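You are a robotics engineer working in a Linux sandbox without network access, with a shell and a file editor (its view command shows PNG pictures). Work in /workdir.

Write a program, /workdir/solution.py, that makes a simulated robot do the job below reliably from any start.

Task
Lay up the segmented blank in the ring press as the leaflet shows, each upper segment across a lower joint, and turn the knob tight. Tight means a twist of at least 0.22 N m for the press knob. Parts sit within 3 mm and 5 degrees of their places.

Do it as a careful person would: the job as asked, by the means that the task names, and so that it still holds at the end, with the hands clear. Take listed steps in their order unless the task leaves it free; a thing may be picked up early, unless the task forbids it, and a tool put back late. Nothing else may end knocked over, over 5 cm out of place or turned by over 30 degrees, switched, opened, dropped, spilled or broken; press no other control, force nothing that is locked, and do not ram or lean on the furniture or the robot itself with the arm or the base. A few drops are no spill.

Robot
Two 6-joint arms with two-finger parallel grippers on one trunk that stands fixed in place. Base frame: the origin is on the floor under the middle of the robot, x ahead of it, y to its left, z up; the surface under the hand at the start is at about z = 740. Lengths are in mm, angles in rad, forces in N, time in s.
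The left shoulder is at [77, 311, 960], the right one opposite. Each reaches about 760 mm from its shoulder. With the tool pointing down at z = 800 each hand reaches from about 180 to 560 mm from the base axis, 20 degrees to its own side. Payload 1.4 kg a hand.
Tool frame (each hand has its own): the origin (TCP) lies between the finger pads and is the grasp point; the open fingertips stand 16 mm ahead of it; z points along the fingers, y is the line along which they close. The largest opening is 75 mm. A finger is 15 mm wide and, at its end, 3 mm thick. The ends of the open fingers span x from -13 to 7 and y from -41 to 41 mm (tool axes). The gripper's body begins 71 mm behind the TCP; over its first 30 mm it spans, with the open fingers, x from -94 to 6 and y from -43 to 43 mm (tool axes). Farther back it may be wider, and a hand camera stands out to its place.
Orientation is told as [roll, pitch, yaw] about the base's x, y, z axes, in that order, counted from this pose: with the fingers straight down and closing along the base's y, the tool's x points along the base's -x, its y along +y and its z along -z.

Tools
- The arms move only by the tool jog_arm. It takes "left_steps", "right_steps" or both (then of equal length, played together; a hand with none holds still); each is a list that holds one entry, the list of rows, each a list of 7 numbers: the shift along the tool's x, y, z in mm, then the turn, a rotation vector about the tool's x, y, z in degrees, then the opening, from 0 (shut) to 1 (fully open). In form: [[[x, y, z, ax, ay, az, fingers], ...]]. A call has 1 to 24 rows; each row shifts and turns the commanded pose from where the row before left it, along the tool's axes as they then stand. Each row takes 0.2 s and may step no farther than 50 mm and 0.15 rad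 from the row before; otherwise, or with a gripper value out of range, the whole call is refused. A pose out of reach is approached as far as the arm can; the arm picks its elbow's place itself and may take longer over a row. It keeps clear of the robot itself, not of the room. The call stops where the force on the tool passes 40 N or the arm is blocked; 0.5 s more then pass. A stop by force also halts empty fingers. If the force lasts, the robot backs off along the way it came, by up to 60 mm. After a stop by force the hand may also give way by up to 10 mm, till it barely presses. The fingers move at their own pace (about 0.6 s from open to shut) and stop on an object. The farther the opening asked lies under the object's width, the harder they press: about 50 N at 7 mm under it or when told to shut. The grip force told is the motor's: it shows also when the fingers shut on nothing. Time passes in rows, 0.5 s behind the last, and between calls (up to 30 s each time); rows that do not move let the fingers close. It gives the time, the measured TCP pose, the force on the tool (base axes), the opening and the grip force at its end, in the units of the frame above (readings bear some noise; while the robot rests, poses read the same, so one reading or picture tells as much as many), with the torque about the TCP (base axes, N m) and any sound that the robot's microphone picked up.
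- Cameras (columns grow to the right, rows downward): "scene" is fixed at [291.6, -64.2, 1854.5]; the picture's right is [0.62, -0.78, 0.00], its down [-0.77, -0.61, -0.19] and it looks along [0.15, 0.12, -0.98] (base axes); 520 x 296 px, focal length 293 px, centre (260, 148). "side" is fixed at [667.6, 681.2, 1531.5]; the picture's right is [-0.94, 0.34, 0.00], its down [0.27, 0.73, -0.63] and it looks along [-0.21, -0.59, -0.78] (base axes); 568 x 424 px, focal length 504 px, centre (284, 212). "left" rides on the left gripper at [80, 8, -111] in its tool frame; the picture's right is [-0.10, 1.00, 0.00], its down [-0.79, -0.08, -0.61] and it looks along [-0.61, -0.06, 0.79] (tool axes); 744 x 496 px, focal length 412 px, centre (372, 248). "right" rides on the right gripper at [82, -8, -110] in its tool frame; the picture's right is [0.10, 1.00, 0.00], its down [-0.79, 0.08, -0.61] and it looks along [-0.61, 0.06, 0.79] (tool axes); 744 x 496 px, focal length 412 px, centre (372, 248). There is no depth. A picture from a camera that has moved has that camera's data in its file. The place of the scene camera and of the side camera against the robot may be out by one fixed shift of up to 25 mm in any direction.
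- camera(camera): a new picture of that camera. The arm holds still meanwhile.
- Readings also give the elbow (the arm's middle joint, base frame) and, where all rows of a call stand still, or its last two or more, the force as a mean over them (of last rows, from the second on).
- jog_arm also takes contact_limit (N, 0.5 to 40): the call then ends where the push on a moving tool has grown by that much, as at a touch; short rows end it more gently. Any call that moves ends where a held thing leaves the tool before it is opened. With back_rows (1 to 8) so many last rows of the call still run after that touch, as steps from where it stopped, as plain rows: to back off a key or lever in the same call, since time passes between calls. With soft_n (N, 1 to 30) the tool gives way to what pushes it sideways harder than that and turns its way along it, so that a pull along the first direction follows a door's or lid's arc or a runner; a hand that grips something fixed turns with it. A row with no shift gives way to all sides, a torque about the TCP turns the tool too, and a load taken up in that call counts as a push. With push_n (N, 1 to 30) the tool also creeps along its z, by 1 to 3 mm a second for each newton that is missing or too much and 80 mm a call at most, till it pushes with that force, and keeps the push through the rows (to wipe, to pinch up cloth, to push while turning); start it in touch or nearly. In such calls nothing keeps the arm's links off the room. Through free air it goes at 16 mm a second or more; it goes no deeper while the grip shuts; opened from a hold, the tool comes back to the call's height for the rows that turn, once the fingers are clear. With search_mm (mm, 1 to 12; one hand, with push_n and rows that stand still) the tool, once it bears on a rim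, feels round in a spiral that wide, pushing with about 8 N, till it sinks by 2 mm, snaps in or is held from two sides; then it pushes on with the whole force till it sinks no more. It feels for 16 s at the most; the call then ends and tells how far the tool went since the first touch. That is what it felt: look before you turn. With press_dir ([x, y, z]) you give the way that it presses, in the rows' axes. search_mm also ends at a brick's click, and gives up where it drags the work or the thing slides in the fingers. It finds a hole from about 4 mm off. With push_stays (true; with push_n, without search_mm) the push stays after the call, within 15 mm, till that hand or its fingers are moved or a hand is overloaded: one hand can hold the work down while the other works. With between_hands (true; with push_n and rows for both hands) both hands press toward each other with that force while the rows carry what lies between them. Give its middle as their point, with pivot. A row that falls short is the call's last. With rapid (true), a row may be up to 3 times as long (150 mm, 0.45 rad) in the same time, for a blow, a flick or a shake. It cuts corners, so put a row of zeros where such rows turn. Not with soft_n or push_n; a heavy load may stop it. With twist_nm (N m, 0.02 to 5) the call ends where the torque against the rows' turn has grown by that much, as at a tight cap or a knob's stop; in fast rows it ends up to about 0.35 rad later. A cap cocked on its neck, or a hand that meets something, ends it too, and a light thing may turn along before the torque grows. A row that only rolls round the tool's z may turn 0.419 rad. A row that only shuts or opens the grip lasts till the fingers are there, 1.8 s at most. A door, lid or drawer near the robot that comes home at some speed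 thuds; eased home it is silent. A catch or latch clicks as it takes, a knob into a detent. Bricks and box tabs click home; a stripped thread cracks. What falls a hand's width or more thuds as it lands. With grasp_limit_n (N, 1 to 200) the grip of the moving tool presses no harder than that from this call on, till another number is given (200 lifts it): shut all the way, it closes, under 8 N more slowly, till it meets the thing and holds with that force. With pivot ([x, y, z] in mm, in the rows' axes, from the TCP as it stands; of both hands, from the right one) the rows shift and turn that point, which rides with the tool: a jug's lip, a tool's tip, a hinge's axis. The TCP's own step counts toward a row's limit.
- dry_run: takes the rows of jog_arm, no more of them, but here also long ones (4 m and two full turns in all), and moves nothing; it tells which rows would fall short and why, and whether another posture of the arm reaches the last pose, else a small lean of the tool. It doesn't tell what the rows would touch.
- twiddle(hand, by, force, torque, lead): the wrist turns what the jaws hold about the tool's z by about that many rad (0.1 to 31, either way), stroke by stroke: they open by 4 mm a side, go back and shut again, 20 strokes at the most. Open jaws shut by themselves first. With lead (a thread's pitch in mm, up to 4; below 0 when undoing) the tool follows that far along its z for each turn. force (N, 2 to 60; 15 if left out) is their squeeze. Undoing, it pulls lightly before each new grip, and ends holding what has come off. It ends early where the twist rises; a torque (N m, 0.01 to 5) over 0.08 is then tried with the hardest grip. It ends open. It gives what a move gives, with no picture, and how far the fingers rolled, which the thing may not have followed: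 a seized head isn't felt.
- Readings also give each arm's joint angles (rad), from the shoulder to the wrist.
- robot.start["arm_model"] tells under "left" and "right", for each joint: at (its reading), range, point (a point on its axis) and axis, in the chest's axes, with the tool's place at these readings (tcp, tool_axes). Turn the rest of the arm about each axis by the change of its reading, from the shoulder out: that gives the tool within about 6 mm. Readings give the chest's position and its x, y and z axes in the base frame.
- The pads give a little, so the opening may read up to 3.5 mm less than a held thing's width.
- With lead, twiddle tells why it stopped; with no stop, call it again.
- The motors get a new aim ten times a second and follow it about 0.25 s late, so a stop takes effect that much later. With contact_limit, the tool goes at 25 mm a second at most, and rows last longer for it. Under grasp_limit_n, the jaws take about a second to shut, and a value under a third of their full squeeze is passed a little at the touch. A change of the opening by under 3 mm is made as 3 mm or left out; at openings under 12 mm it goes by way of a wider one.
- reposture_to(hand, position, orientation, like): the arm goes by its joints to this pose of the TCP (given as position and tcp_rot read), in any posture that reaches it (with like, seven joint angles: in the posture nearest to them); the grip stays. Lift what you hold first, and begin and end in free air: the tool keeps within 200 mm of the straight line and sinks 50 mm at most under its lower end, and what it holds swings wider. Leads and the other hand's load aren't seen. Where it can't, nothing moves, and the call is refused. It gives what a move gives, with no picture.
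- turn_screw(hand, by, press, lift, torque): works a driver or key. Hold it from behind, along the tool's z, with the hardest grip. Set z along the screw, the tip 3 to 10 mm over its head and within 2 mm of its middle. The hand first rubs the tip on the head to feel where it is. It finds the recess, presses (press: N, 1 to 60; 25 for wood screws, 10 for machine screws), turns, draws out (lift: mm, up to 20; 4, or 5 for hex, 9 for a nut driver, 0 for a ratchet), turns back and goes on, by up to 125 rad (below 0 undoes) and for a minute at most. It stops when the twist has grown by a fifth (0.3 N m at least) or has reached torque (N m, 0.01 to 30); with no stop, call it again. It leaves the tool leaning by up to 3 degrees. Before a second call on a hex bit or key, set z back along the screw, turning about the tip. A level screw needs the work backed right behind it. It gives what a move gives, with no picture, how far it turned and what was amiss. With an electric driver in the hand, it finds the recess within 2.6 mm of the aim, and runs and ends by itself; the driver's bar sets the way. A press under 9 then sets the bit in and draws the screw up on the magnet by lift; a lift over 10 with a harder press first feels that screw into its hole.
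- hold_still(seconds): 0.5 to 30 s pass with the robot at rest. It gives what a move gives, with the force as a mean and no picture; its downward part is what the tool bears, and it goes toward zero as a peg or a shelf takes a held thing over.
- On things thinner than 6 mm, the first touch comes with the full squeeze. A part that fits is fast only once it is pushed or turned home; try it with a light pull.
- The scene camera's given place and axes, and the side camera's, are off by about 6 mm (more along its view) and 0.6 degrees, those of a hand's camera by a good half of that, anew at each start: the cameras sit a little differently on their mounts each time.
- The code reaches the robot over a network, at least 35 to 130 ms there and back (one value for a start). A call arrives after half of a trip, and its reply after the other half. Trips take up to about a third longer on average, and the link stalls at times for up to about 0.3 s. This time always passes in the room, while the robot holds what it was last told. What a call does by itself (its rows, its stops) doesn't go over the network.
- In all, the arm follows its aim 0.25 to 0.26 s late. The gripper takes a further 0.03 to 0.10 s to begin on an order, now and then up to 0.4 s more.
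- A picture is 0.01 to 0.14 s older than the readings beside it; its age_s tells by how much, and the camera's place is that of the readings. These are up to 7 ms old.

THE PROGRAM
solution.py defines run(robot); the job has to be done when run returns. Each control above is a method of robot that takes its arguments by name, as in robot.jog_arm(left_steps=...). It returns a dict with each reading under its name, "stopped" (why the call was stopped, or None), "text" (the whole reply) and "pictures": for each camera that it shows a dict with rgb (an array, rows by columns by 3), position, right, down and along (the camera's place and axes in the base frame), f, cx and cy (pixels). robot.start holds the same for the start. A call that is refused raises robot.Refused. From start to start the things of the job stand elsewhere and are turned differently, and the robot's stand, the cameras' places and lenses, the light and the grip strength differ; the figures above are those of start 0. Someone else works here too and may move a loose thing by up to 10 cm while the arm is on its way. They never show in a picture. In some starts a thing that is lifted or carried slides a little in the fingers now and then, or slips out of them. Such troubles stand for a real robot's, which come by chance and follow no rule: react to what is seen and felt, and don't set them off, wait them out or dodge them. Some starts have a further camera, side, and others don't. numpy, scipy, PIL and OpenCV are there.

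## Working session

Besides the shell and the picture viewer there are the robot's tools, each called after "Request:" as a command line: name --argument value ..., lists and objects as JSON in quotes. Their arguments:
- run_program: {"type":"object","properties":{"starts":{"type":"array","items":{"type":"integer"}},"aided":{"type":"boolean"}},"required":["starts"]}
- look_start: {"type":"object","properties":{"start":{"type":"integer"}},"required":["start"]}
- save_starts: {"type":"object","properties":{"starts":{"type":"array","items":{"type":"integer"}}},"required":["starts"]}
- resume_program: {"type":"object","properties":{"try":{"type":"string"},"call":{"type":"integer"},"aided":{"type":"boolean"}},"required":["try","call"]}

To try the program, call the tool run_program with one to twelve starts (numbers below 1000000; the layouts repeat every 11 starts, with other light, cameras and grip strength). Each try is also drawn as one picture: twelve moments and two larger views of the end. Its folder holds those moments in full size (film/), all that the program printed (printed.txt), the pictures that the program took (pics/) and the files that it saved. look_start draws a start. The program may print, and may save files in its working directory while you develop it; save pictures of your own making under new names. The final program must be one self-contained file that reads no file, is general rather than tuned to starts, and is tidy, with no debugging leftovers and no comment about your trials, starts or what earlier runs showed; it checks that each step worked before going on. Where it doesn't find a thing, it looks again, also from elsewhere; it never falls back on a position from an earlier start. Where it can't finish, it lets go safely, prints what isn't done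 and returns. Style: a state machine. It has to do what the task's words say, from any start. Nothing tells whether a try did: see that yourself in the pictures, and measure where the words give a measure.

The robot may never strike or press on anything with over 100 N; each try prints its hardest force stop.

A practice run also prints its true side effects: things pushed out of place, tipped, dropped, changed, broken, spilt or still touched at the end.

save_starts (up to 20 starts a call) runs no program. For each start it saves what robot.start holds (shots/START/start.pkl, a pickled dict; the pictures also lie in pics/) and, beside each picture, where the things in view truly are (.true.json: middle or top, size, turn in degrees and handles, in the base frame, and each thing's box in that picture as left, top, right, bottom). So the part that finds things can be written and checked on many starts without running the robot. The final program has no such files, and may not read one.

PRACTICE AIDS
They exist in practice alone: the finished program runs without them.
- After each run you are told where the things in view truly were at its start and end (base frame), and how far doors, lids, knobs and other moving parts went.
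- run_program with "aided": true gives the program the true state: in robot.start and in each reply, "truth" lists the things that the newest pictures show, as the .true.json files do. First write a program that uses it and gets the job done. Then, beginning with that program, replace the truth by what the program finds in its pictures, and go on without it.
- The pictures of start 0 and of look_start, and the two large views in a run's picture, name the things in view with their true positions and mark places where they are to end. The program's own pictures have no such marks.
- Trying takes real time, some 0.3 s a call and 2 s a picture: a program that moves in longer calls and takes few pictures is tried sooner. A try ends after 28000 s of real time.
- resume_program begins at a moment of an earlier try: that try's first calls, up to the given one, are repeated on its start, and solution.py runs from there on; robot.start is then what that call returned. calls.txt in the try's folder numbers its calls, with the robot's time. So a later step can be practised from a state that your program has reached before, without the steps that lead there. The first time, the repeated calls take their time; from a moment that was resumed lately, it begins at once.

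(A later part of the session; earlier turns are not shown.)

```bash
cd /workdir && cat src/choose.py && cat src/plan.py
```

```text
# --------------------------------------------------------------------------- choosing how to do a step

def best_checked(scores, check, most=400):
    """The index of the best score, and that score, once each is multiplied by its costly check."""
    best = (None, 0.0)
    for i in np.argsort(-scores, axis=None)[:most]:
        if scores.flat[i] <= best[1]:
            break
        index = np.unravel_index(i, scores.shape)
        best = max(best, (index, scores.flat[i] * check(*index)), key=lambda entry: entry[1])
    return best


class Transfer:
    """A thing to be taken by an arm with one of its grasps, and either its seat or its stance on the table."""

    def __init__(self, thing, arm=None, grasp=None, seat=None, T=None):
        self.thing, self.arm, self.grasp, self.seat, self.T = thing, arm, grasp, seat, T
        self.grasps, self.in_stance = thing.grasps, thing.in_stance


class Planner:
    """Finds arms, grasps and places that are within reach and clear of everything."""
    LEAST = 0.22

    def __init__(self, scene):
        self.scene, self.arms = scene, scene.arms
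        self.random = np.random.default_rng(0)

    def whim(self, thing, shape):
        """Factors for scores that bring other ways to the fore once a thing has given trouble."""
        return 1 - min(0.15 * thing.failures, 0.6) * self.random.random(shape)

    def press_room(self, arm, press, layers=4):
        """The room around the press and its lowest layers, were it to stand at that pose."""
        scene = self.scene
        around = [(PRESS.solids, press, 0)] + [(t.shape.solids, press @ t.seat.T, 0) for t in scene.laid if t.seat.layer < layers]
        return Room(scene, arm, [scene.press, *(t for t in scene.things if norm(t.p - press[:3, 3]) < 125 or t.seat)], around)

    def seat_ratings(self, arm, seat, press):
        """For each grasp, how well the arm lays a part with it, the press standing at that pose."""
        room, grasps = self.press_room(arm, press), seat.kind.grasps
        if seat.kind.shape is not SEGMENT:
            rating = np.minimum(room.rate(press @ seat.T, grasps), room.reach(press @ seat.near(up=seat.travel) @ grasps.T))
            return np.tile(rating.reshape(-1, len(TILTS)).max(0), len(rating) // len(TILTS))
        tools = press @ np.array([seat.near(out=out, up=3) for out in (6, 0)])[:, None] @ grasps.T
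        rating = np.minimum(room.rate(press @ seat.near(up=3), grasps), room.reach(tools[0]))
        rating[(grasps.width != WIDE) & bool(seat.layer)] = 0.0
        for g in np.flatnonzero(rating):
            rating[g] = min(rating[g], *(room.space(T, grasps.width[g]) for T in tools[:1 + seat.layer, g]))
        return rating

    def ways_to_lay(self, seats, press):
        """The ratings by arm, seat and grasp; for the upper ring, which needs a fine hand, only the better ones count."""
        ratings = np.array([[self.seat_ratings(arm, seat, press) for seat in seats] for arm in self.arms])
        return ratings * (ratings >= 0.72 * ratings.max((0, 2), keepdims=True)) if seats[0].layer == 1 else ratings

    def direct(self, things, seats):
        """The easiest transfer of one of the things straight to one of the seats, or None."""
        grasps = seats[0].kind.grasps
        puts = self.ways_to_lay(seats, self.scene.press.T)
        picks = np.array([[Room(self.scene, arm).rate(t.stance, grasps) for t in things] for arm in self.arms])
        both = np.minimum(puts[:, None], picks[:, :, None])
        merits = np.array([grasps.merit * self.whim(t, len(grasps.T)) / (1 + t.failures) for t in things])
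        scores = np.where(both > self.LEAST, both * merits[:, None], 0.0)
        a, t, s, g = np.unravel_index(scores.argmax(), scores.shape)
        return Transfer(things[t], self.arms[a], g, seat=seats[s]) if scores.any() else None

    def best_turn(self, arm, seat):
        """The turn (degrees) of a round part about the rod with which the arm that holds it works best."""
        turns = np.arange(0, 360, 5)
        room, press = Room(self.scene, arm), self.scene.press.T
        tools = np.array([press @ turned(seat.near(up=up), turns) @ inv(arm.in_hand) for up in (0, seat.travel + LIFT)])
        scores = arm.ease(arm.kin.inverse(tools)).min(0) - 0.1 * np.abs(arm.kin.inverse(tools[0])[:, 4]) / DEG
        index, _ = best_checked(np.nan_to_num(scores), lambda n: room.space(tools[0, n], arm.width + SPARE))
        if index is None:
            raise Trouble(f"the {seat.kind.name} is held in a way that does not reach the rod")
        return turns[index]

    def swing(self, arm, G, highest):
        """The range of turns (degrees, clockwise) for a stroke at the knob with the tool at G in its frame, and its ease."""
        seat, turns = LEAFLET[-1][0], np.arange(0, 360, 5)
        tools = np.array([self.scene.press.T @ turned(seat.near(up=up), turns) @ G for up in (0, highest)])
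        ease = arm.ease(arm.kin.inverse(tools)).min(0)
        ease[self.press_room(arm, self.scene.press.T, 3).clearance(tools[0], KNOB_OPENING) < 2] = 0.0
        for length in (120, 90, 60, 40):
            worst = np.min([np.roll(ease, k) for k in range(length // 5 + 1)], 0)
            if worst.max() > 10:
                return turns[worst.argmax()], length, worst.max()
        return 0, 0, 0.0

    def knob_stroke(self):
        """The arm, the tool's pose in the knob's frame, and the start and length of the best stroke."""
        strokes = [(arm, G, *self.swing(arm, G, LIFT)) for arm in self.arms for G in KNOB_GRASPS.T[:len(TILTS)]]
        return max(strokes, key=lambda s: s[3] + min(s[4], 22) - tilt_of(s[1]) / DEG / 4)[:4]

    def prop(self, arm, G, start, length):
        """A pose in which the other hand's shut fingers rest on the plate, clear of the arm's strokes; or None."""
        scene, helper, plate = self.scene, self.scene.other(arm), self.scene.the(TOP_PLATE)
        knob = scene.press.T @ LEAFLET[-1][0].T
        strokes = [body for turn in np.linspace(start + 12, start - length, 6) for up in (0, LIFT)
                   for body in whole_hand(arm.side, lifted(turned(knob, turn), up) @ G, KNOB_OPENING)]
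        room = Room(scene, helper, [plate], strokes)
        line = math.degrees(math.atan2(*(scene.press.p - helper.kin.base)[1::-1]))
        hands = np.array([tool_pose((0, 0, 0), line - helper.side * turn, tilt, spin) for turn in (0, 20, 40)
                          for tilt in (35, 45, 55) for spin in (0, -45, 45, -90, 90)])
        tips = apply(hands, [(x, y, 16.5) for x in (-6.5, 6.5) for y in (-3, 3)])
        lowest = tips[np.arange(len(hands)), tips[..., 2].argmin(1)]
        tools = (shift(plate.p + circle(54, 18, PLATE_THICK)[:, None] - lowest) @ hands).reshape(-1, 4, 4)
        index, _ = best_checked(room.reach(tools), lambda n: np.clip(
            room.clearance(np.array([lifted(tools[n], up) for up in (14, 50)]), 0.0).min() / 18, 0, 1), 800)
        return index and tools[index[0]]

    def free_spots(self, thing, press):
        """Flat places with room for the thing and for fingers around it."""
        scene, radius = self.scene, thing.shape.radius
        spots = np.mgrid[300:650:22, -350:351:28, 0:1].reshape(3, -1).T + [0, scene.home[1, 3], 0]
        free = scene.on_mat(spots, radius + 6)
        if thing.kind.material != "pale":
            free |= ~scene.on_mat(spots, -radius - 14)
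        keep_off = [(T[:3, 3], 125) for T in (scene.press.T, press)]
        for centre, room in keep_off + [(t.p, t.shape.radius + 12) for t in scene.loose if t is not thing]:
            free &= norm((spots - centre)[:, :2]) > radius + room
        return spots[free] + np.outer(scene.ground(spots[free]), UP)

    @staticmethod
    def put_manner(transfer, way):
        """The stance in which a thing is put on the ground, level or rolled either way, and its pose once it is let go."""
        def grounded(T, own):
            return lifted(T, -apply(T @ own, transfer.thing.shape.corners)[:, 2].min())

        rest = pose(about(0, way * 90 * DEG)) @ transfer.in_stance
        rest = rest @ pose(about(1, math.pi * (rest[2, 2] < -0.8)))
        return grounded(pose(about(0, way * 57 * DEG)), transfer.in_stance), grounded(rest, np.eye(4))

    def staging(self, thing, seats, press, begun=None):
        """A transfer of the thing to a free spot from where it gets to one of the seats, or None.

        With a transfer that is begun, its arm and grasp are kept.
        """
        scene, transfer = self.scene, begun or Transfer(thing)
        grasps, flat = transfer.grasps, thing.kind.grasps
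        places = pose(about(2, np.arange(0, 360, 15) * DEG)[:, None], self.free_spots(thing, press)).reshape(-1, 4, 4)
        manners = [self.put_manner(transfer, way) for way in ((0, 1, -1) if grasps is EDGEWISE_GRASPS else (0,))]
        poses, rests = (np.concatenate([places @ manner[i] for manner in manners]) for i in (0, 1))
        rooms = [Room(scene, arm, [thing], [(FULL_PRESS, press, 0)]) for arm in self.arms]
        firsts, onward = [], []
        for room in rooms:
            if begun is None:
                picks = Room(scene, room.arm).rate(thing.stance, grasps) * grasps.merit * self.whim(thing, len(grasps.T))
                firsts += [(room, g, picks[g]) for g in np.argsort(-picks)[:4] if picks[g] > 0.08]
            elif begun.arm is room.arm:
                firsts += [(room, begun.grasp, 1.0)]
        if not firsts or not len(poses):
            return None
        for room, puts in zip(rooms, self.ways_to_lay(seats, press).max(1) * flat.merit):
            onward += [(room, g, np.minimum(room.reach(rests @ flat.T[g]), puts[g])) for g in np.argsort(-puts)[:10]]
        onward_ratings = np.array([step[2] for step in onward]) * (rests[:, 2, 2] > 0.8)
        nearness = 1 - norm(poses[:, :3, 3] - thing.p) / 2500 - norm(poses[:, :3, 3] - press[:3, 3]) / 2500
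        scores = np.array([room.reach(poses @ grasps.T[g]) * rating for room, g, rating in firsts]) * nearness
        scores *= (0.03 + 0.1 * (rests[:, 2, 2] > 0.8) + onward_ratings.max(0)) * self.whim(thing, len(poses))

        def check(i, n):
            room, g, _ = firsts[i]
            space = room.space(poses[n] @ grasps.T[g], grasps.width[g] + (SPARE if poses[n, 2, 2] > 0.8 else TIPPING_SPARE - 2))
            room, g, ratings = onward[onward_ratings[:, n].argmax()]
            return min(space, room.space(rests[n] @ flat.T[g], flat.opening[g])) if ratings[n] and space else space

        index, _ = best_checked(scores, check)
        if index is None:
            return None
        room, transfer.grasp, _ = firsts[index[0]]
        transfer.arm, transfer.seat, transfer.T = room.arm, None, poses[index[1]]
        return transfer

    def handiness(self, thing, pull=(0, 0, 0)):
        """How well the thing, shifted by the pull, could be taken once the press is full."""
        grasps, best = thing.grasps, 0.0
        tools = shift(pull) @ thing.stance @ grasps.T
        for arm in self.arms:
            room = Room(self.scene, arm, [thing], [(FULL_PRESS, self.scene.press.T, 0)])
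            best = max(best, best_checked(room.reach(tools), lambda g: room.space(tools[g], grasps.opening[g]))[1])
        return best

    def press_ease(self, poses):
        """For each pose of the press, how easily (degrees from the joints' limits) the hardest open seat is reached."""
        scene, grasps = self.scene, SEGMENT_GRASPS
        worst = np.full(len(poses), 30.0)
        for seat in scene.open_seats(sum(LEAFLET[:5], [])):
            best = np.full(len(poses), -30.0)
            for arm in self.arms:
                room = Room(scene, arm, scene.things)
                tools = seat.near(out=4, up=3) @ grasps.T
                usable = (grasps.width == WIDE) | (seat is LEAFLET[0][0])
                usable[usable] = [room.space(scene.press.T @ tools[g], grasps.opening[g]) > 0.6 for g in np.flatnonzero(usable)]
                eases = [arm.ease(arm.kin.inverse(lifted(poses[:, None] @ tools[usable], up))) for up in (0, LIFT)]
                best = np.maximum(best, np.minimum(*eases).max(1, initial=-30.0))
            worst = np.minimum(worst, best)
        return worst

    def working_pose(self):
        """Where the press should stand: with every seat in easy reach, and not far from where it is."""
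        scene = self.scene
        steps = np.concatenate([circle(length, 24, 0) for length in (30, 45, 60, 72, 85, 100, 130, 170)])
        turns = np.array([0, -7, 7, -14, 14])
        poses = pose(about(2, yaw_of(scene.given) + turns * DEG)[:, None], scene.press.p + steps).reshape(-1, 4, 4)
        effort = np.repeat(np.abs(turns), len(steps)) / 3.5 + np.tile(norm(steps), len(turns)) / 12
        fit = scene.on_mat(poses[:, :3, 3], 62)
        poses, effort = poses[fit], effort[fit]
        ease = np.minimum(*(self.press_ease(turned(poses, turn)) for turn in (-3, 3)))
        return poses[(np.minimum(ease, 22) - effort - [0.7 * len(self.blockers(T)) for T in poses]).argmax()]

    def blockers(self, goal):
        """The loose things in the way of the press to the goal."""
        path = np.linspace(self.scene.press.p[:2], goal[:2, 3], 5)
        gaps = [norm(apply(t.T, t.shape.corners)[:, None, :2] - path).min(0) for t in self.scene.loose]
        return [t for t, gap in zip(self.scene.loose, gaps) if gap.min() < min(106, gap[0] - 1)]

    def rod_grasp(self, goal):
        """The transfer with which the press is best drawn to the goal, or None."""
        scene, grasps = self.scene, ROD_GRASPS
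        rooms = [Room(scene, arm) for arm in self.arms]
        ahead = [Room(scene, arm, [scene.press, *scene.laid]) for arm in self.arms]
        scores = np.array([np.minimum(room.reach(scene.press.T @ grasps.T), room.reach(goal @ grasps.T)) for room in rooms])
        index, _ = best_checked(scores * grasps.merit * self.whim(scene.press, scores.shape), lambda a, g: min(
            rooms[a].space(scene.press.T @ grasps.T[g], 30.0), ahead[a].space(goal @ grasps.T[g], 30.0)))
        return index and Transfer(scene.press, self.arms[index[0]], index[1], T=goal)

    def pulls(self, thing):
        """Shifts that would make the thing handier, with their gains."""
        scene = self.scene
        pulls = np.concatenate([circle(length, 16, 0) for length in (30, 50, 75)])
        farness = np.min([norm((thing.p + pulls - arm.kin.base)[:, :2]) for arm in self.arms], 0)
        gains = np.array([self.handiness(thing, pull) for pull in pulls])
        gains += 0.4 * np.clip((farness.max() - farness) / 150, 0, 1) ** 2 + 0.02
        gains *= np.where(scene.on_mat(thing.p + pulls, 12) == scene.on_mat(thing.p), 1.0, 0.4)
        room, outline = Room(scene, self.arms[0], [thing]), at_height(apply(thing.T, thing.shape.dots), MAT_Z + 8)
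        for i, pull in enumerate(pulls):
            gaps = room.gaps(outline + np.linspace(0.2 * pull, 1.1 * pull, 6)[:, None])
            gains[i] *= np.clip(gaps.min() / 5, 0.05, 1) * (1 - norm(pull) / 300) * scene.on_table(thing.p + 1.3 * pull)
        return pulls, gains * self.whim(thing, len(gains))

    def rake(self, thing):
        """An arm, a pose of its shut fingers behind the thing's top and their stroke from there; or None."""
        scene, dots = self.scene, apply(thing.T, thing.shape.dots)
        top = dots[dots[:, 2] > dots[:, 2].max() - 12]
        level, middle = top[:, 2].max(), apply(thing.T, thing.shape.middle * UP)
        manners = np.array(list(itertools.product((0, -20, 20, -40, 40), (0, 20, 35, 45, 52, 58, 63),
                                                  (0, -45, 45, -90, 90, -105, 105))))
        backs = np.array([4, 9, 15, 22])
        pulls, gains = self.pulls(thing)
        best = (0.0,)
        for arm in self.arms:
            line = math.degrees(math.atan2(*(middle - arm.kin.base)[1::-1]))
            hands = np.array([tool_pose((0, 0, 0), line + turn, tilt, spin) for turn, tilt, spin in manners])
            lowest = apply(hands, [(x, y, 16) for x in (-6.5, 6.5) for y in (-3, 3)])[..., 2].min(1)
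            touch = apply(hands, [(0, 0, 16)])[:, 0]
            touch = touch - hands[:, :3, 2] * np.maximum((touch[:, 2] - lowest - 7) / hands[:, 2, 2], 0)[:, None]
            hands = shift(np.c_[middle[:2] - touch[:, :2], level - 11 - lowest]) @ hands
            with_it, without = Room(scene, arm), Room(scene, arm, [thing])
            for i in np.argsort(-gains)[:10]:
                way = unit(pulls[i])
                behind = ((middle - top) @ way).max()
                starts = shift(-np.outer(behind + 3 + backs, way))[:, None] @ hands
                ends = shift(pulls[i] - (behind + 5) * way) @ hands
                scores = np.minimum(with_it.reach(starts), without.reach(ends)) * (1 - manners[:, 1] / 250) * gains[i]
                scores *= (1 - backs[:, None] / 100) * self.whim(thing, scores.shape)
                index, score = best_checked(np.where(scores > best[0], scores, 0.0), lambda b, n: min(
                    with_it.space(starts[b, n], 0.0, 4.0), without.space(ends[n], 0.0, 4.0),
                    without.space((starts[b, n] + ends[n]) / 2, 0.0, 4.0)), 250)
                if score > best[0]:
                    best = (score, arm, starts[index], (ends[index[1]] - starts[index])[:3, 3])
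        return best[1:] or None


# --------------------------------------------------------------------------- free room and ways through it

# Furniture: the robot's own bench in the base frame; mat, leaflet stand, boards and cloth around the press's home.
BENCH = box((-150, 190), (-430, 430), (700, 895))
SURROUNDINGS = [box((-MAT_HALF[0], MAT_HALF[0]), (-MAT_HALF[1], MAT_HALF[1]), (-30, 0)),
                Solid([(x, y, z) for y in (-340, 340) for x, z in ((182, -9), (380, 270), (380, -9))]),
                box((-60, 300), (462, 700), (-30, 16)), box((-60, 300), (-700, -462), (-30, 16)),
                box((-290, -60), (-700, -490), (-30, 45))]


def hand_dots(side):
    """Points over the hand with the fingers shut, the room each needs, and the way each moves as they open."""
    parts = [(s, 13.0, 5.0, 0) for s in PALM] + [(s, 13.0, 3.0, 0) for s in CAMERA[side]]
    for way, (tip, root) in FINGERS.items():
        parts += [(tip, 4.5, 0.0, way), (root, 8.0, 1.5, way)]
    dots = [s.surface(spacing) for s, spacing, _, _ in parts]
    room, ways = (np.concatenate([np.full(len(d), part[i]) for d, part in zip(dots, parts)]) for i in (2, 3))
    return np.concatenate(dots), room, np.outer(ways, (0, 0.5, 0))


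HAND_DOTS = {side: hand_dots(side) for side in (1, -1)}
FAR, LIFT = 28.0, 32.0


class Room:
    """The obstacles as they stand, for asking how near a hand comes to them."""

    def __init__(self, scene, arm, left_out=(), added=()):
        self.arm = arm
        bodies = scene.bodies(arm.held, *left_out) + list(added) + [([BENCH], np.eye(4), 0)]
        bodies += [([s], scene.home, 0) for s in SURROUNDINGS]
        self.solids = [(s, inv(T)) for solids, T, _ in bodies for s in solids]
        corners = [apply(T, s.corners) for solids, T, _ in bodies for s in solids]
        self.low = np.array([c.min(0) for c in corners]) - FAR
        self.high = np.array([c.max(0) for c in corners]) + FAR

    def gaps(self, pts):
        """The distance of each point from the nearest obstacle, up to FAR."""
        flat = pts.reshape(-1, 3)
        out = np.minimum(flat[:, 2] - TABLE_Z, FAR)
        x, y, z = flat.T.copy()
        for i in np.flatnonzero(((self.low < flat.max(0)) & (self.high > flat.min(0))).all(1)):
            (solid, back), low, high = self.solids[i], self.low[i], self.high[i]
            near = np.flatnonzero((z < high[2]) & (y > low[1]) & (y < high[1]) & (x > low[0]) & (x < high[0]))
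            if len(near):
                out[near] = np.minimum(out[near], solid.distance(apply(back, flat[near])))
        return out.reshape(pts.shape[:-1])

    def clearance(self, T, width, load=None):
        """The room to spare around the hand, and the points it carries, at each pose of a stack."""
        dots, room, ways = HAND_DOTS[self.arm.side]
        dots = dots + ways * width
        if load is not None:
            dots, room = np.r_[dots, load], np.r_[room, np.zeros(len(load))]
        return np.concatenate([(self.gaps(apply(T[i:i + 100], dots)) - room).min(-1) for i in range(0, len(T), 100)])

    def reach(self, T):
        """How well the arm reaches the poses and the air above them: 0 for not at all, 1 for easily."""
        ease = np.minimum(*(self.arm.ease(self.arm.kin.inverse(lifted(T, height))) for height in (0, LIFT)))
        return np.clip((ease - 3) / 17, 0, 1)

    def space(self, T, opening, enough=2.2):
        """How freely the open hand comes down to the pose: 0 for not at all, 1 for easily."""
        return np.clip(self.clearance(np.array([lifted(T, height) for height in (0, LIFT / 2, LIFT)]), opening).min() / enough, 0, 1)

    def rate(self, T, grasps):
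        """For each grasp, how well it takes a thing at the pose."""
        tools = T @ grasps.T
        rating = self.reach(tools)
        for i in np.flatnonzero(rating):
            rating[i] = min(rating[i], self.space(tools[i], grasps.opening[i]))
        return rating

    def raised(self, q, height):
        """The joints for the same pose higher up, and drawn in where it would be out of reach."""
        kin = self.arm.kin
        inward = -np.array([math.cos(q[0]), math.sin(q[0]), 0.0])
        qs = kin.inverse(shift(height * UP + np.outer(np.arange(0, 90, 6), inward)) @ kin.forward(q))
        fit = self.arm.ease(qs) > min(self.arm.ease(q), 6.0) - 1.0
        return qs[fit.argmax()] if fit.any() else q - [0, height / 500, 0, 0, 0, 0]

    def way(self, goal, width, load=None):
        """Joint waypoints to the goal: the lowest way that keeps well clear of everything."""
        kin, start = self.arm.kin, self.arm.q
        heights = kin.forward(np.array([start, goal]))[:, 2, 3]
        spare = self.clearance(kin.forward(np.array([start, goal])), width, load)
        best = (-math.inf,)
        for level in (0, *(heights.min() + np.array([15, 30, 50, 75, 105, 140, 190]))):
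            lifts = np.maximum(level - heights, 0)
            knots = np.array([start, self.raised(start, lifts[0]), self.raised(goal, lifts[1]), goal])
            counts = (4, int(np.abs(knots[2] - knots[1]).max() / (1.5 * DEG)) + 2, 4)
            T = kin.forward(np.concatenate([np.linspace(a, b, k) for a, b, k in zip(knots, knots[1:], counts)]))
            away, clearance = norm(T[:, None, :3, 3] - T[[0, -1], :3, 3]), self.clearance(T, width, load)
            needed = np.minimum((spare - 1.5 + 0.1 * away).min(1), 12.0)
            wanted = np.minimum((spare - 1.5 + 0.5 * away).min(1), 20.0)
            safety, comfort = (clearance - needed).min(), (clearance - wanted)[4:-4].min()
            best = max(best, (2 * min(safety, 0) + min(comfort, 0), safety, knots[1:]), key=lambda entry: entry[0])
            if best[0] >= 0:
                break
        if best[1] < -6:
            raise Trouble(f"no free way for the {self.arm.name} arm")
        return best[2]

    def way_out(self, width):
        """Joint waypoints straight up to where the fingers may open or shut."""
        for height in range(int(LIFT), 130, 10):
            qs = np.array([self.raised(self.arm.q, h) for h in (height / 3, height)])
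            if self.clearance(self.arm.kin.forward(qs[1:]), 0.0)[0] > 9 and self.clearance(self.arm.kin.forward(qs[1:]), width)[0] > 5:
                break
        return qs

    def viewpoint(self, spot, distance, turn, steepest, spin, opening):
        """Joints with which the camera looks down on the spot from that far, or None; turn is off the arm's line."""
        arm = self.arm
        heading = math.degrees(math.atan2(*(spot - arm.kin.base)[1::-1])) + turn
        R = np.array([tool_pose((0, 0, 0), heading, slant - 27, spin) for slant in range(steepest, 76, 5)])
        aim = arm.mount[:3, 3] + distance * (arm.mount[:3, :3] @ unit((0, -0.12 if opening else -0.19, 1)))
        T = shift(spot) @ R @ shift(-aim)
        qs = arm.kin.inverse(T)
        fit = (arm.ease(qs) > 9) & (self.clearance(T, max(arm.width, opening)) > 14)
        return qs[fit.argmax()] if fit.any() else None
```

```bash
cd /workdir && cat tmp/lm.py tmp/ed.py tmp/x1.py tmp/w3.py && cat src/grasp.py && sed -n 1,60p src/shapes.py
```

```text
# logic mock: ideal robot, perception stubbed, offline scene
import sys;sys.path.insert(0,'/workdir/tmp')
import mock,runpy,os,pickle,time,numpy as np
def go(n,tail):
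    os.makedirs(f'/tmp/mock/start{n}',exist_ok=True);os.chdir(f'/tmp/mock/start{n}');open('log.txt','w')
    g={};exec(compile(open('/workdir/solution.py').read(),'solution.py','exec'),g);m=mock.Mock(n)
    Fit=g['Fit'];g['search']=lambda v,s,gs,*a,**k:Fit(gs[0],.9,1.);g['refine']=lambda v,s,T,*a,**k:Fit(T,.9,1.);g['find_mount']=lambda a,p:Fit(a.mount)
    L0=g['LOG'];g['LOG']=lambda t,*a:None if a and isinstance(a[0],g['View']) else L0(t,*a)
    g['save']=lambda *a:None;g['LIMIT'][0]=3000
    def cal(W):
        S=W.scene;off,P=pickle.load(open(f'/workdir/tmp/off{n}.pkl','rb'));S.press=g['Thing'](g['RING_PRESS'],P);S.given=S.home=P;K={k.name:k for k in g['PARTS']}
        S.things=[g['Thing'](K[k],T,t) for k,T,t in pickle.load(open(f'/workdir/tmp/scene{n}.pkl','rb'))];return True
    g['Mover'].calibrate=cal;g['Scene'].take_stock=lambda s,v,thorough=False:None
    lo=g['Mover'].look_over
    def look_over(W,spot,forget=0,vary=0):
        lo(W,spot,0,vary)
        for t in W.scene.loose:
            if np.linalg.norm((t.p-spot)[:2])<30 and 0.5<abs(t.T[2,2])<.95:
                R=t.T[:3,:3]@g['about'](1,np.pi*(t.T[2,2]<0));t.T=g['pose'](g['about'](2,g['yaw_of'](R)),(*t.p[:2],760))
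    g['Mover'].look_over=look_over
    grip=g['Arm'].grip;want=[0]
    def gr(a,o):
        grip(a,o)
        if o==0 and want[0]: a.fake=want[0];want[0]=0
        elif o>0: a.fake=None
        if getattr(a,'fake',None): a.width=a.fake
    rd=g['Arm'].read
    def read(a,r):
        rd(a,r)
        if getattr(a,'fake',None): a.width=a.fake
    g['Arm'].grip=gr;g['Arm'].read=read
    down=g['Handler'].reach_down
    def rdn(W,arm,thing,G,opening): down(W,arm,thing,G,opening);want[0]=8 if thing is W.scene.press else opening-17
    g['Handler'].reach_down=rdn
    fl=g['Worker'].fit_laid;g['Worker'].fit_laid=lambda W,v,t:(Fit(W.scene.press.T@t.seat.T,.9,1),np.zeros(6),True)
    tk=g['Worker'].turn_knob;cnt=[0]
    def turn(W,arm,deg,drift,step):
        cnt[0]+=1;stop=cnt[0]>19;tk(W,arm,5 if stop else deg,drift,step);want[0]=36;return stop
    g['Worker'].turn_knob=turn
    ss=g['Worker'].sight_over_plate
    def sop(W,arm,reach=6):
        v=ss(W,arm,reach)
        if arm.held is not None and cnt[0]: arm.held.T=W.scene.press.T@g['LEAFLET'][-1][0].near(up=8)
        return v
    g['Worker'].sight_over_plate=sop
    t0=time.time();g['run'](m);print('mock',n,'t %.0f calls %d pics %d cpu %.0f'%(m.t,m.calls,m.pics,time.time()-t0))
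for n in sys.argv[1:]: go(int(n),None)
def sub(f, a, b, n=1):
    f = '/workdir/src/' + f + '.py'
    s = open(f).read(); assert s.count(a) >= 1, (f, a[:80]); open(f, 'w').write(s.replace(a, b) if n == 0 else s.replace(a, b, n))
def between(f, a, b, new):
    """replace from the start of a up to (not including) b; b None = end of file"""
    f = '/workdir/src/' + f + '.py'
    s = open(f).read(); i = s.index(a); j = len(s) if b is None else s.index(b, i + 1); open(f, 'w').write(s[:i] + new + s[j:])
from rp import *
import re,copy
def inspections(run):
    L=open(f'/workdir/runs/{run}/log.txt').read().split('\n');out=[]
    for i,l in enumerate(L):
        if l.endswith('state inspect'):
            k0=int(l[1:].split()[0]);ks=[]
            for m in L[i+1:]:
                if ' press q' in m: ks.append(int(m[1:].split()[0]))
                if ' insp ' in m or ' state ' in m: break
            out.append((k0,ks))
    return out
def redview(v):
    w=copy.copy(v);lin=v.smooth**2.1;w.smooth=np.repeat((np.maximum(lin[...,0]-1.03*lin[...,1],0)+300)[...,None]**(1/2.1),3,2).astype(np.float32);w.maps=None;return w
def refine2(views,shape,T,spread,others=(),axes=WORLD,expected=None,reaches=(6,4.5,3,2.2,1.6,1.6)):
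    expected=T if expected is None else expected
    prior=belief(expected,spread,axes)
    for i,reach in enumerate(reaches):
        if i%2==0: outs=[o for o in (Outline(v,shape,T,others) for v in views) if len(o)>4]
        if sum(map(len,outs))<10: return Fit(expected)
        offset,strength=np.concatenate([o.match(T,reach) for o in outs],1);J=np.concatenate([o.slopes(T) for o in outs])
        pull,move=difference(T,expected),np.zeros(6)
        for scale in (.8*reach,.5*reach,.35*reach):
            w=strength/(1+((offset-J@move)/scale)**2)**2
            move=np.linalg.solve(J.T@(J*w[:,None])+prior,J.T@(w*offset)+prior@pull)
        T=nudged(T,move)
    q=(strength*np.exp(-.5*((offset-J@move)/.7)**2)).sum()/(len(offset)+3)
    return Fit(rigid(T),float(q),len(offset)/sum(o.possible for o in outs))
def load(run,k0,ks):
    W=state(run,max(s for s in states(run) if s<=k0));S=W.scene;vs=[]
    for k in ks:
        v=view_of(W,run,k,75.);W.sees_press(v,12);vs.append((v,S.press.T))
    P=S.press.T;views=[]
    for v,Pv in vs:
        M=P@inv(Pv);v.T=M@v.T;v.blockers=[(s,M@T,m) for s,T,m in v.blockers];views.append(v)
    return W,views
def f(d): return '[%s]'%' '.join('%4.1f'%x for x in np.r_[d[:3],d[3:]/DEG])
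if __name__=='__main__':
  for run in sys.argv[1:]:
    for k0,ks in inspections(run):
        W,views=load(run,k0,ks);S=W.scene;up=[t for t in S.laid if t.seat.layer==1]
        if len(up)<8 or len(ks)<2: continue
        print(run,k0,ks);reds=[redview(v) for v in views]
        for t in up: t.T=S.press.T@t.seat.near(out=.6)
        for t in sorted(up,key=lambda t:SEATS.index(t.seat)):
            place=S.press.T@t.seat.T;o=[(s,T,-1.) if any(T is u.T for u in up) else (s,T,m) for s,T,m in S.bodies(t)];row=[]
            for vv in ([views,reds] if t.kind is PADAUK else [views]):
                fits=[refine2(vv,SEGMENT,S.press.T@t.seat.near(a,b),(3,3,2,3,3,4),o,place[:3,:3],reaches=(4,3,2.2,1.6,1.6,1.6)) for a,b in ((0,.6),(-1.5,.6),(1.5,.6),(0,3))]
                b=max(fits,key=lambda x:x.quality);row.append('q%.2f s%.2f %s sp%.1f'%(b.quality,b.seen,f(difference(place,b.T)),np.ptp([difference(place,x.T)[0] for x in fits])))
            print(' ',SEATS.index(t.seat),' | '.join(row))
from rp import *
for run,kind in (('021_start22',MAPLE),('021_start26',PADAUK),('021_start31',PADAUK),('021_start30',PADAUK)):
    cp=callpics(run);done=[];L=open(f'/workdir/runs/{run}/log.txt').read().split('\n')
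    looks=[int(l[1:].split()[0]) for l in L if 'SEARCH' in l or ' NOW' in l]+[int(l[1:].split()[0]) for l in L if ' saved' in l]
    for s in states(run):
        W=state(run,s);S=W.scene
        for t in [t for t in S.loose if t.kind is kind and (not t.T[2,2]>.97 or abs(S.hover(SEGMENT,t.T))>3 or t.trust<0.5)]:
            if any(norm(t.p-p)<3 for p in done): continue
            done.append(t.p);S.things.remove(t);out=[]
            for k in sorted(set(looks)&set(cp)):
                if not s-12<=k<=s+25: continue
                v=view_of(W,run,k,0.)
                if norm(v.eye-t.p)>360 or S.in_sight(v,t)<.3: continue
                C=S.colours(v);f=search(v,SEGMENT,[t.T],int(8*v.scale_at(t.p)),(6,6,6,8,8,8),S.bodies())
                out.append('%d:%.2f/%.2f'%(k,f.quality,C.shares(kind.material,C.free,(SEGMENT.solids,f.T,0))[0]))
            S.things.append(t);print(run[-2:],s,t.p.round(),'tilt %d tr %.2f'%(tilt_of(t.T)/DEG,t.trust),*out[:6])


# --------------------------------------------------------------------------- ways to hold things

SPARE, TIPPING_SPARE, KNOB_OPENING = 16.0, 8.0, 56.0
TILTS = (-30, -20, -10, 0, 10, 20, 27, 33, 39, 45)


class Grasps:
    """Tool poses in a thing's frame, each with the thing's width between the fingers and a merit.

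    A hold is (centre, height of the fingertips, heading, width, merit); the tool may be tilted in each.
    """

    def __init__(self, holds):
        entries = [(self.tool_at(centre, tips, heading, tilt), width, merit - abs(tilt - 15) / 150)
                   for centre, tips, heading, width, merit in holds for tilt in TILTS]
        self.T, self.width, self.merit = (np.array(column) for column in zip(*entries))
        self.opening = self.width + SPARE

    @staticmethod
    def tool_at(centre, tips, heading, tilt):
        T = tool_pose((0, 0, 0), heading, tilt)
        pad, corners = apply(T, (0, 0, 9)), apply(T, [(-6.5, 0, 16), (6.5, 0, 16)])
        return shift((centre[0] - pad[0], centre[1] - pad[1], tips - corners[:, 2].min())) @ T


SEGMENT_GRASPS = Grasps([((0, 0), -3, heading, WIDE, 1.0) for heading in (0, 180)] +
                        [((-3.95 * end, 4.43), -3, heading * end, 50.0, 0.7) for end in (1, -1) for heading in (67.5, -112.5)])
EDGEWISE_GRASPS = Grasps([((0, 0), tips, heading, THICK, 0.8 + tips / 20) for tips in (1, 4) for heading in (0, 180)])
PLATE_GRASPS = Grasps([((0, 0), 15, heading, 35.6, 1.0) for heading in range(0, 360, 15)])
KNOB_GRASPS = Grasps([((0, 0), 7.3, heading, 36.5, 1.0) for heading in range(0, 360, 60)] +
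                     [((0, 0), 9.3, heading, 42.0, 0.5) for heading in range(30, 360, 60)])
ROD_GRASPS = Grasps([((0, 0), tips, heading, 8.0, 1 - tips / 200) for tips in (24, 42, 64) for heading in range(0, 360, 20)])


# --------------------------------------------------------------------------- the things of the job

TABLE_Z, MAT_Z = 740.0, 749.0
MAT_HALF, EDGE_DOUBT = np.array([152.0, 398.0]), 8.0
FLOOR, BED, RIM, ROD_TOP = 11.0, 11.7, 17.0, 94.0
RING_RADIUS, THICK, WIDE, LONG = 52.0, 22.0, 28.0, 54.25
PLATE_THICK, PLATE_TOP, PITCH = 9.0, 31.0, 1.25
MITRE = 22.5 * DEG


def octagon(apothem, z):
    return circle(apothem / math.cos(MITRE), 8, z, MITRE)


def press_shape():
    """Origin under the rod; x points at the middle of a side."""
    outer, trough, island = octagon(88.0, RIM), octagon(66.75, RIM), octagon(37.25, RIM)
    solids = [prism(outer, 0, FLOOR), prism(island, FLOOR - 1, RIM), prism(circle(4.0, 10, 0), FLOOR, ROD_TOP)]
    solids += [prism(np.r_[a, b], FLOOR - 1, RIM) for a, b in zip(loop(outer), loop(trough))]
    edges = [loop(outer), loop(trough), loop(island), loop(at_height(outer, 0)), loop(at_height(trough, FLOOR)),
             loop(at_height(island, FLOOR)), np.stack([outer, at_height(outer, 0)], 1), loop(circle(3.3, 8, ROD_TOP))]
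    return Shape(solids, edges, [(0, 0, 4.0, RIM + 2, ROD_TOP - 7)])


def segment_shape(bevels, bevel=0.8):
    """Origin in the middle; x runs along the ring and y outwards. Only close views show both edges of the bevels."""
    def face(inset, z):
        y = np.array([1, 1, -1, -1]) * (WIDE / 2 - inset)
        half = LONG / 2 - inset / math.cos(MITRE) + (y - WIDE / 2) * math.tan(MITRE)
        return np.c_[half * [1, -1, -1, 1], y, np.full(4, z)]

    sides = [face(0, THICK / 2 - bevel), face(0, bevel - THICK / 2)]
    flats = [face(bevel if bevels else 3.0, z) for z in (THICK / 2, -THICK / 2)]
    return Shape([Solid(np.concatenate(sides + flats))], [*map(loop, sides + flats * bevels), np.stack(sides, 1)])


def plate_shape(radius=66.0, thick=PLATE_THICK, hub=18.0, top=PLATE_TOP, bevel=1.0):
    """Origin in the middle of the underside."""
    disc = [circle(radius, 48, bevel), circle(radius, 48, thick - bevel), circle(radius - bevel, 48, thick)]
    boss = [circle(hub, 32, thick), circle(hub, 32, top - bevel), circle(hub - bevel, 32, top)]
    solids = [Solid(np.concatenate([at_height(disc[2], 0), *disc])[::2]), Solid(np.concatenate(boss)[::2])]
    return Shape(solids, [*map(loop, disc[:2] + boss + [circle(5.3, 16, top)])],
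                 [(0, 0, hub, thick + 1, top - 2), (0, 0, radius, 1.5, thick - 1.5)])


def knob_shape(mean=19.1, wave=2.0, low=8.9, top=21.7, boss=8.3, bevel=0.4):
    """Origin under the brass boss; x points at a lobe."""
    def star(inset, z):
        rim = circle(1.0, 60, 0)
        return at_height(rim * (mean - inset + wave * np.cos(np.arange(60) * math.pi / 5))[:, None], z)

    body = star(0.5, 0)
    bars = [prism(body[(np.r_[-3:4, 27:34] + 10 * k) % 60], low + 0.4, top - 0.4) for k in range(3)]
    lobes = [(x, y, 4.5, low + 1.5, top - 1.5) for x, y, _ in circle(mean + wave - 4.5, 6, 0)]
    return Shape(bars + [prism(circle(mean - wave - 0.5, 12, 0), low + 0.4, top - 0.4), prism(circle(boss, 16, 0), 0, low + 1)],
                 [loop(star(bevel, top - bevel)), loop(star(bevel, low + bevel)), loop(circle(boss, 16, 0))],
                 lobes + [(0, 0, boss, 0.5, low - 0.5)])
```

```bash
cd /workdir && sed -n 60,98p src/shapes.py && cat tmp/rp.py && cat src/colour.py && cat tmp/lm15.py
```

```text
PRESS, PLATE, KNOB = press_shape(), plate_shape(), knob_shape()
SEGMENT, HELD_SEGMENT = segment_shape(False), segment_shape(True)
MAT = box(*(np.outer(MAT_HALF + EDGE_DOUBT / 2, (-1, 1))), (-30, -2))
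FULL_PRESS = PRESS.solids + [prism(octagon(68.0, 0), FLOOR, BED + 2 * THICK)]


# --------------------------------------------------------------------------- the hand, in its tool frame

def finger(side, sections):
    """A piece of a shut finger through sections (z, x of its back, thickness)."""
    return Solid([(x, side * y, z) for z, back, thick in sections for x in (back, 6.5) for y in (0, thick)])


FINGERS = {side: [finger(side, ((16, -6.5, 3), (-11, -30, 7.3))),
                  finger(side, ((-11, -30, 7.3), (-49, -66, 23), (-57, -88, 25), (-68, -88, 25)))] for side in (1, -1)}
PALM = [box((-94, 7), (-44, 44), (-105, -66)), box((-6, 7), (-40, 40), (-68, -56)),
        box((-80, -8), (-36, 36), (-215, -105))]
CAMERA = {side: [box((66, 101), (8 * side - 15, 8 * side + 15), (-136, -101)),
                 box((-8, 70), (8 * side - 5, 8 * side + 5), (-126, -114))] for side in (1, -1)}


def hand_bodies(T, width):
    """The parts of the hand that its camera sees."""
    return [(PALM[:2], T, 1.5)] + [(FINGERS[s], T @ shift((0, s * width / 2, 0)), 1.0) for s in (1, -1)]


def whole_hand(side, T, width):
    return hand_bodies(T, width) + [(PALM[2:] + CAMERA[side], T, 1.5)]


def finger_outline(width):
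    """The edges of the open fingers that stand out against the room."""
    marks = np.array([(5.71, 0.27, 17.76), (-6.98, -0.47, 14.82), (-48.45, 1.98, -31.71),
                      (6.55, 2.66, 15.92), (6.59, 7.37, -10.69), (6.86, 22.89, -48.5)]) + [0, width / 2, 0]
    ends = marks[[(0, 1), (1, 2), (3, 4), (4, 5), (0, 3)], :]
    ends = ends + (ends[:, ::-1] - ends) * 0.08
    return Shape([], [ends, ends * [1, -1, 1]])
import sys;sys.path.insert(0,'/workdir/tmp')
from dev import *
use('kin','vis','shapes','arm','colour','grasp','scene','plan','choose','skills','job')
exec(open('/workdir/tmp/harness.py').read())
def LOG(*a): pass
class R0:
    Refused=Exception
    def __init__(s,st): s.start=st
def state(run,k):
    f=f'/workdir/runs/{run}/state{k}.pkl';return begin(R0(pickle.load(open(f,'rb'))['start']),f)
def states(run): return sorted(int(os.path.basename(f)[5:-4]) for f in glob.glob(f'/workdir/runs/{run}/state*.pkl'))
def view_of(W,run,k,width=0.0):
    name,f=callpics(run)[k];pic=load_pic(f);S=W.scene;a=S.arms[name=='right'];o=S.other(a)
    a.joints=a.told.inverse(camera_pose(pic)@inv(a.told_mount));a.width=width
    o.joints=o.kin.inverse(tool_pose((290,470*o.side,950),35*o.side,10))
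    return S.view(a,pic)
def nm(t): return '%s(%d,%d)'%(t.kind.name[:3],*t.p[:2])
def draw(im,view,things,sc=1,col=(0,255,0)):
    for t in things:
        o=Outline(view,t.shape,t.T,[],4.0)
        if len(o): dots(im,o.seen_at(t.T)[0],sc,col)
    return im


# --------------------------------------------------------------------------- things from colours

class Colours:
    """Which pixels of a view have the colour of each material."""
    TABLE_TONE = np.array([0.095, 0.03, 0.68])

    def __init__(self, view, on_mat, on_table):
        logs = np.log(cv2.GaussianBlur(view.smooth, (0, 0), 0.8) + 4)
        tones = np.dstack([logs[..., 0] - logs[..., 1], logs[..., 1] - logs[..., 2], logs[..., 1]])
        grid = np.mgrid[420:720:15, -460:620:15, MAT_Z:MAT_Z + 1].reshape(3, -1).T
        grid = grid[on_mat(grid, 15) & view.sees(grid)]
        if len(grid) > 30:
            mat = view.sample(tones, view.project(grid))
            mat = np.median(mat[mat[:, 2] <= np.percentile(mat[:, 2], 60)], axis=0)
        else:
            mat = np.median(tones[~view.mask(view.blockers, 6)], axis=0) - self.TABLE_TONE
        red, yellow, _ = np.moveaxis(tones - mat - self.TABLE_TONE, -1, 0)
        light = tones[..., 2] - mat[2]
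        coarse = np.dstack(np.meshgrid(*(np.arange(1.5, n, 4) for n in view.size)))
        over_mat, over_table = (cv2.resize(m.astype(np.uint8), tuple(view.size.tolist())) > 0 for m in (
            on_mat(view.on_plane(coarse, MAT_Z), 4), on_table(view.on_plane(coarse, MAT_Z + 26))))
        padauk = red - 0.5 * yellow > 0.42
        walnut = (red > 0.15) & (red - 0.8 * yellow > 0.04) & ~padauk
        pale = ((yellow - 0.5 * red > 0.035) & (light > -0.3) & (red > -0.055)) | (over_mat & (light > 0.35))
        black = (light < -0.4) & (red < 0.12) & (red > -0.2)
        self.view, self.free = view, over_table & ~view.mask(view.blockers, 6)
        self.creaminess = light - 2 * (red + yellow)
        self.masks = {"walnut": walnut, "padauk": padauk, "pale": pale & ~walnut & ~padauk, "black": black}

    def plain(self, region):
        """The pixels of a region of tan wood that are not as creamy as maple."""
        usual = np.median(self.creaminess[region]) if region.any() else 0.0
        return region & (self.creaminess < usual + 0.27)

    def patches(self, material, open_pixels, radii):
        """The middles, on the table, of patches of the material whose inner circle has a radius in the range (mm)."""
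        mask = cv2.medianBlur((self.masks[material] & open_pixels).astype(np.uint8), 5)
        depth = cv2.distanceTransform(mask, cv2.DIST_L2, 5)
        v, u = np.nonzero((depth > 4) & (depth == cv2.dilate(depth, np.ones((21, 21), np.uint8))))
        spots = []
        for radius, uv in sorted(zip(depth[v, u].tolist(), np.c_[u, v].tolist()), reverse=True):
            spot = self.view.on_plane(uv, MAT_Z + 12)
            radius /= self.view.scale_at(spot)
            if radii[0] < radius < radii[1] and norm(spot - self.view.eye) < 600:
                if all(norm(spot - other) > 2 * radii[0] for other in spots):
                    spots.append(spot)
        return spots

    def shares(self, material, open_pixels, body):
        """How much of the body's picture, and of the fringe around it, has the colour of the material."""
        covered = self.view.mask([body])
        fringe = self.view.mask([body], 9) & ~self.view.mask([body], 3)
        return [(m & open_pixels & self.masks[material]).sum() / ((m & open_pixels).sum() + 10) for m in (covered, fringe)]

    def matches(self, material, open_pixels, shape, guesses):
        """The guesses, each slid to where its silhouette best covers the material, the best first."""
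        view, middle = self.view, apply(guesses[0], shape.middle)
        scale = min(1.0, 22 / (shape.radius * view.scale_at(middle)))
        warp = np.c_[np.eye(2) * scale, 50 - view.project(middle) * scale]
        votes = np.where(open_pixels, np.where(self.masks[material], 1.0, -1.0), -0.2).astype(np.float32)
        votes = cv2.warpAffine(votes, warp, (101, 101), borderValue=-0.2)
        ranked = []
        for T in guesses:
            stamp = view.silhouette(shape.solids, T, (61, 61), view.project(middle) - 30 / scale, scale)
            _, score, _, at = cv2.minMaxLoc(cv2.matchTemplate(votes, stamp.astype(np.float32), cv2.TM_CCORR))
            ranked.append((score, view.slid(shape, T, (np.array(at) - 20) / scale)))
        return [T for _, T in sorted(ranked, key=lambda entry: -entry[0])]
import sys;sys.path.insert(0,'/workdir/tmp')
import mock,os,pickle,numpy as np
os.makedirs('/tmp/mock/x',exist_ok=True);os.chdir('/tmp/mock/x');open('log.txt','w')
g={};exec(compile(open('/workdir/solution.py').read(),'solution.py','exec'),g);m=mock.Mock(6)
Fit=g['Fit'];g['search']=lambda v,s,gs,*a,**k:Fit(gs[0],.9,1.);g['refine']=lambda v,s,T,*a,**k:Fit(T,.9,1.);g['find_mount']=lambda a,p:Fit(a.mount)
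L0=g['LOG'];g['LOG']=lambda t,*a:None if a and isinstance(a[0],g['View']) else L0(t,*a)
grip=g['Arm'].grip
def gr(a,o,**k):
    grip(a,o,**k)
    if o==0: a.width=35.5
g['Arm'].grip=gr
line=g['Arm'].line
g['Arm'].line=lambda a,T,step=10.: None if step==3 else line(a,T,step)
tk=g['Worker'].turn_knob;N=[0]
def turn_knob(W,a,deg,drift,step,**k):
    N[0]+=deg
    if N[0]>1850: return True
    r=tk(W,a,deg,drift,step,**k);a.width=36.5;return r
g['Worker'].turn_knob=turn_knob;g['Arm'].bear_down=lambda a,f:None
if sys.argv[1]=='15':
    D=pickle.load(open('/workdir/runs/021_start28/state678.pkl','rb'));m.start=D['start'];m.start=dict(m.start,time=5)
    for h,d in zip(('left','right'),D['arms']): m.T[h]=d['command'];m.M[h]=d['told_mount']
else:
    def cal(W):
        n=6;S=W.scene;off,P=pickle.load(open(f'/workdir/tmp/off{n}.pkl','rb'));S.press=g['Thing'](g['RING_PRESS'],P);S.given=S.home=P;K={k.name:k for k in g['PARTS']}
        S.things=[g['Thing'](K[k],T,t) for k,T,t in pickle.load(open(f'/workdir/tmp/scene{n}.pkl','rb'))];return True
    g['Mover'].calibrate=cal;g['Scene'].take_stock=lambda s,v,thorough=False:None
g['run'](m);print(m.calls,m.pics,m.t)
```

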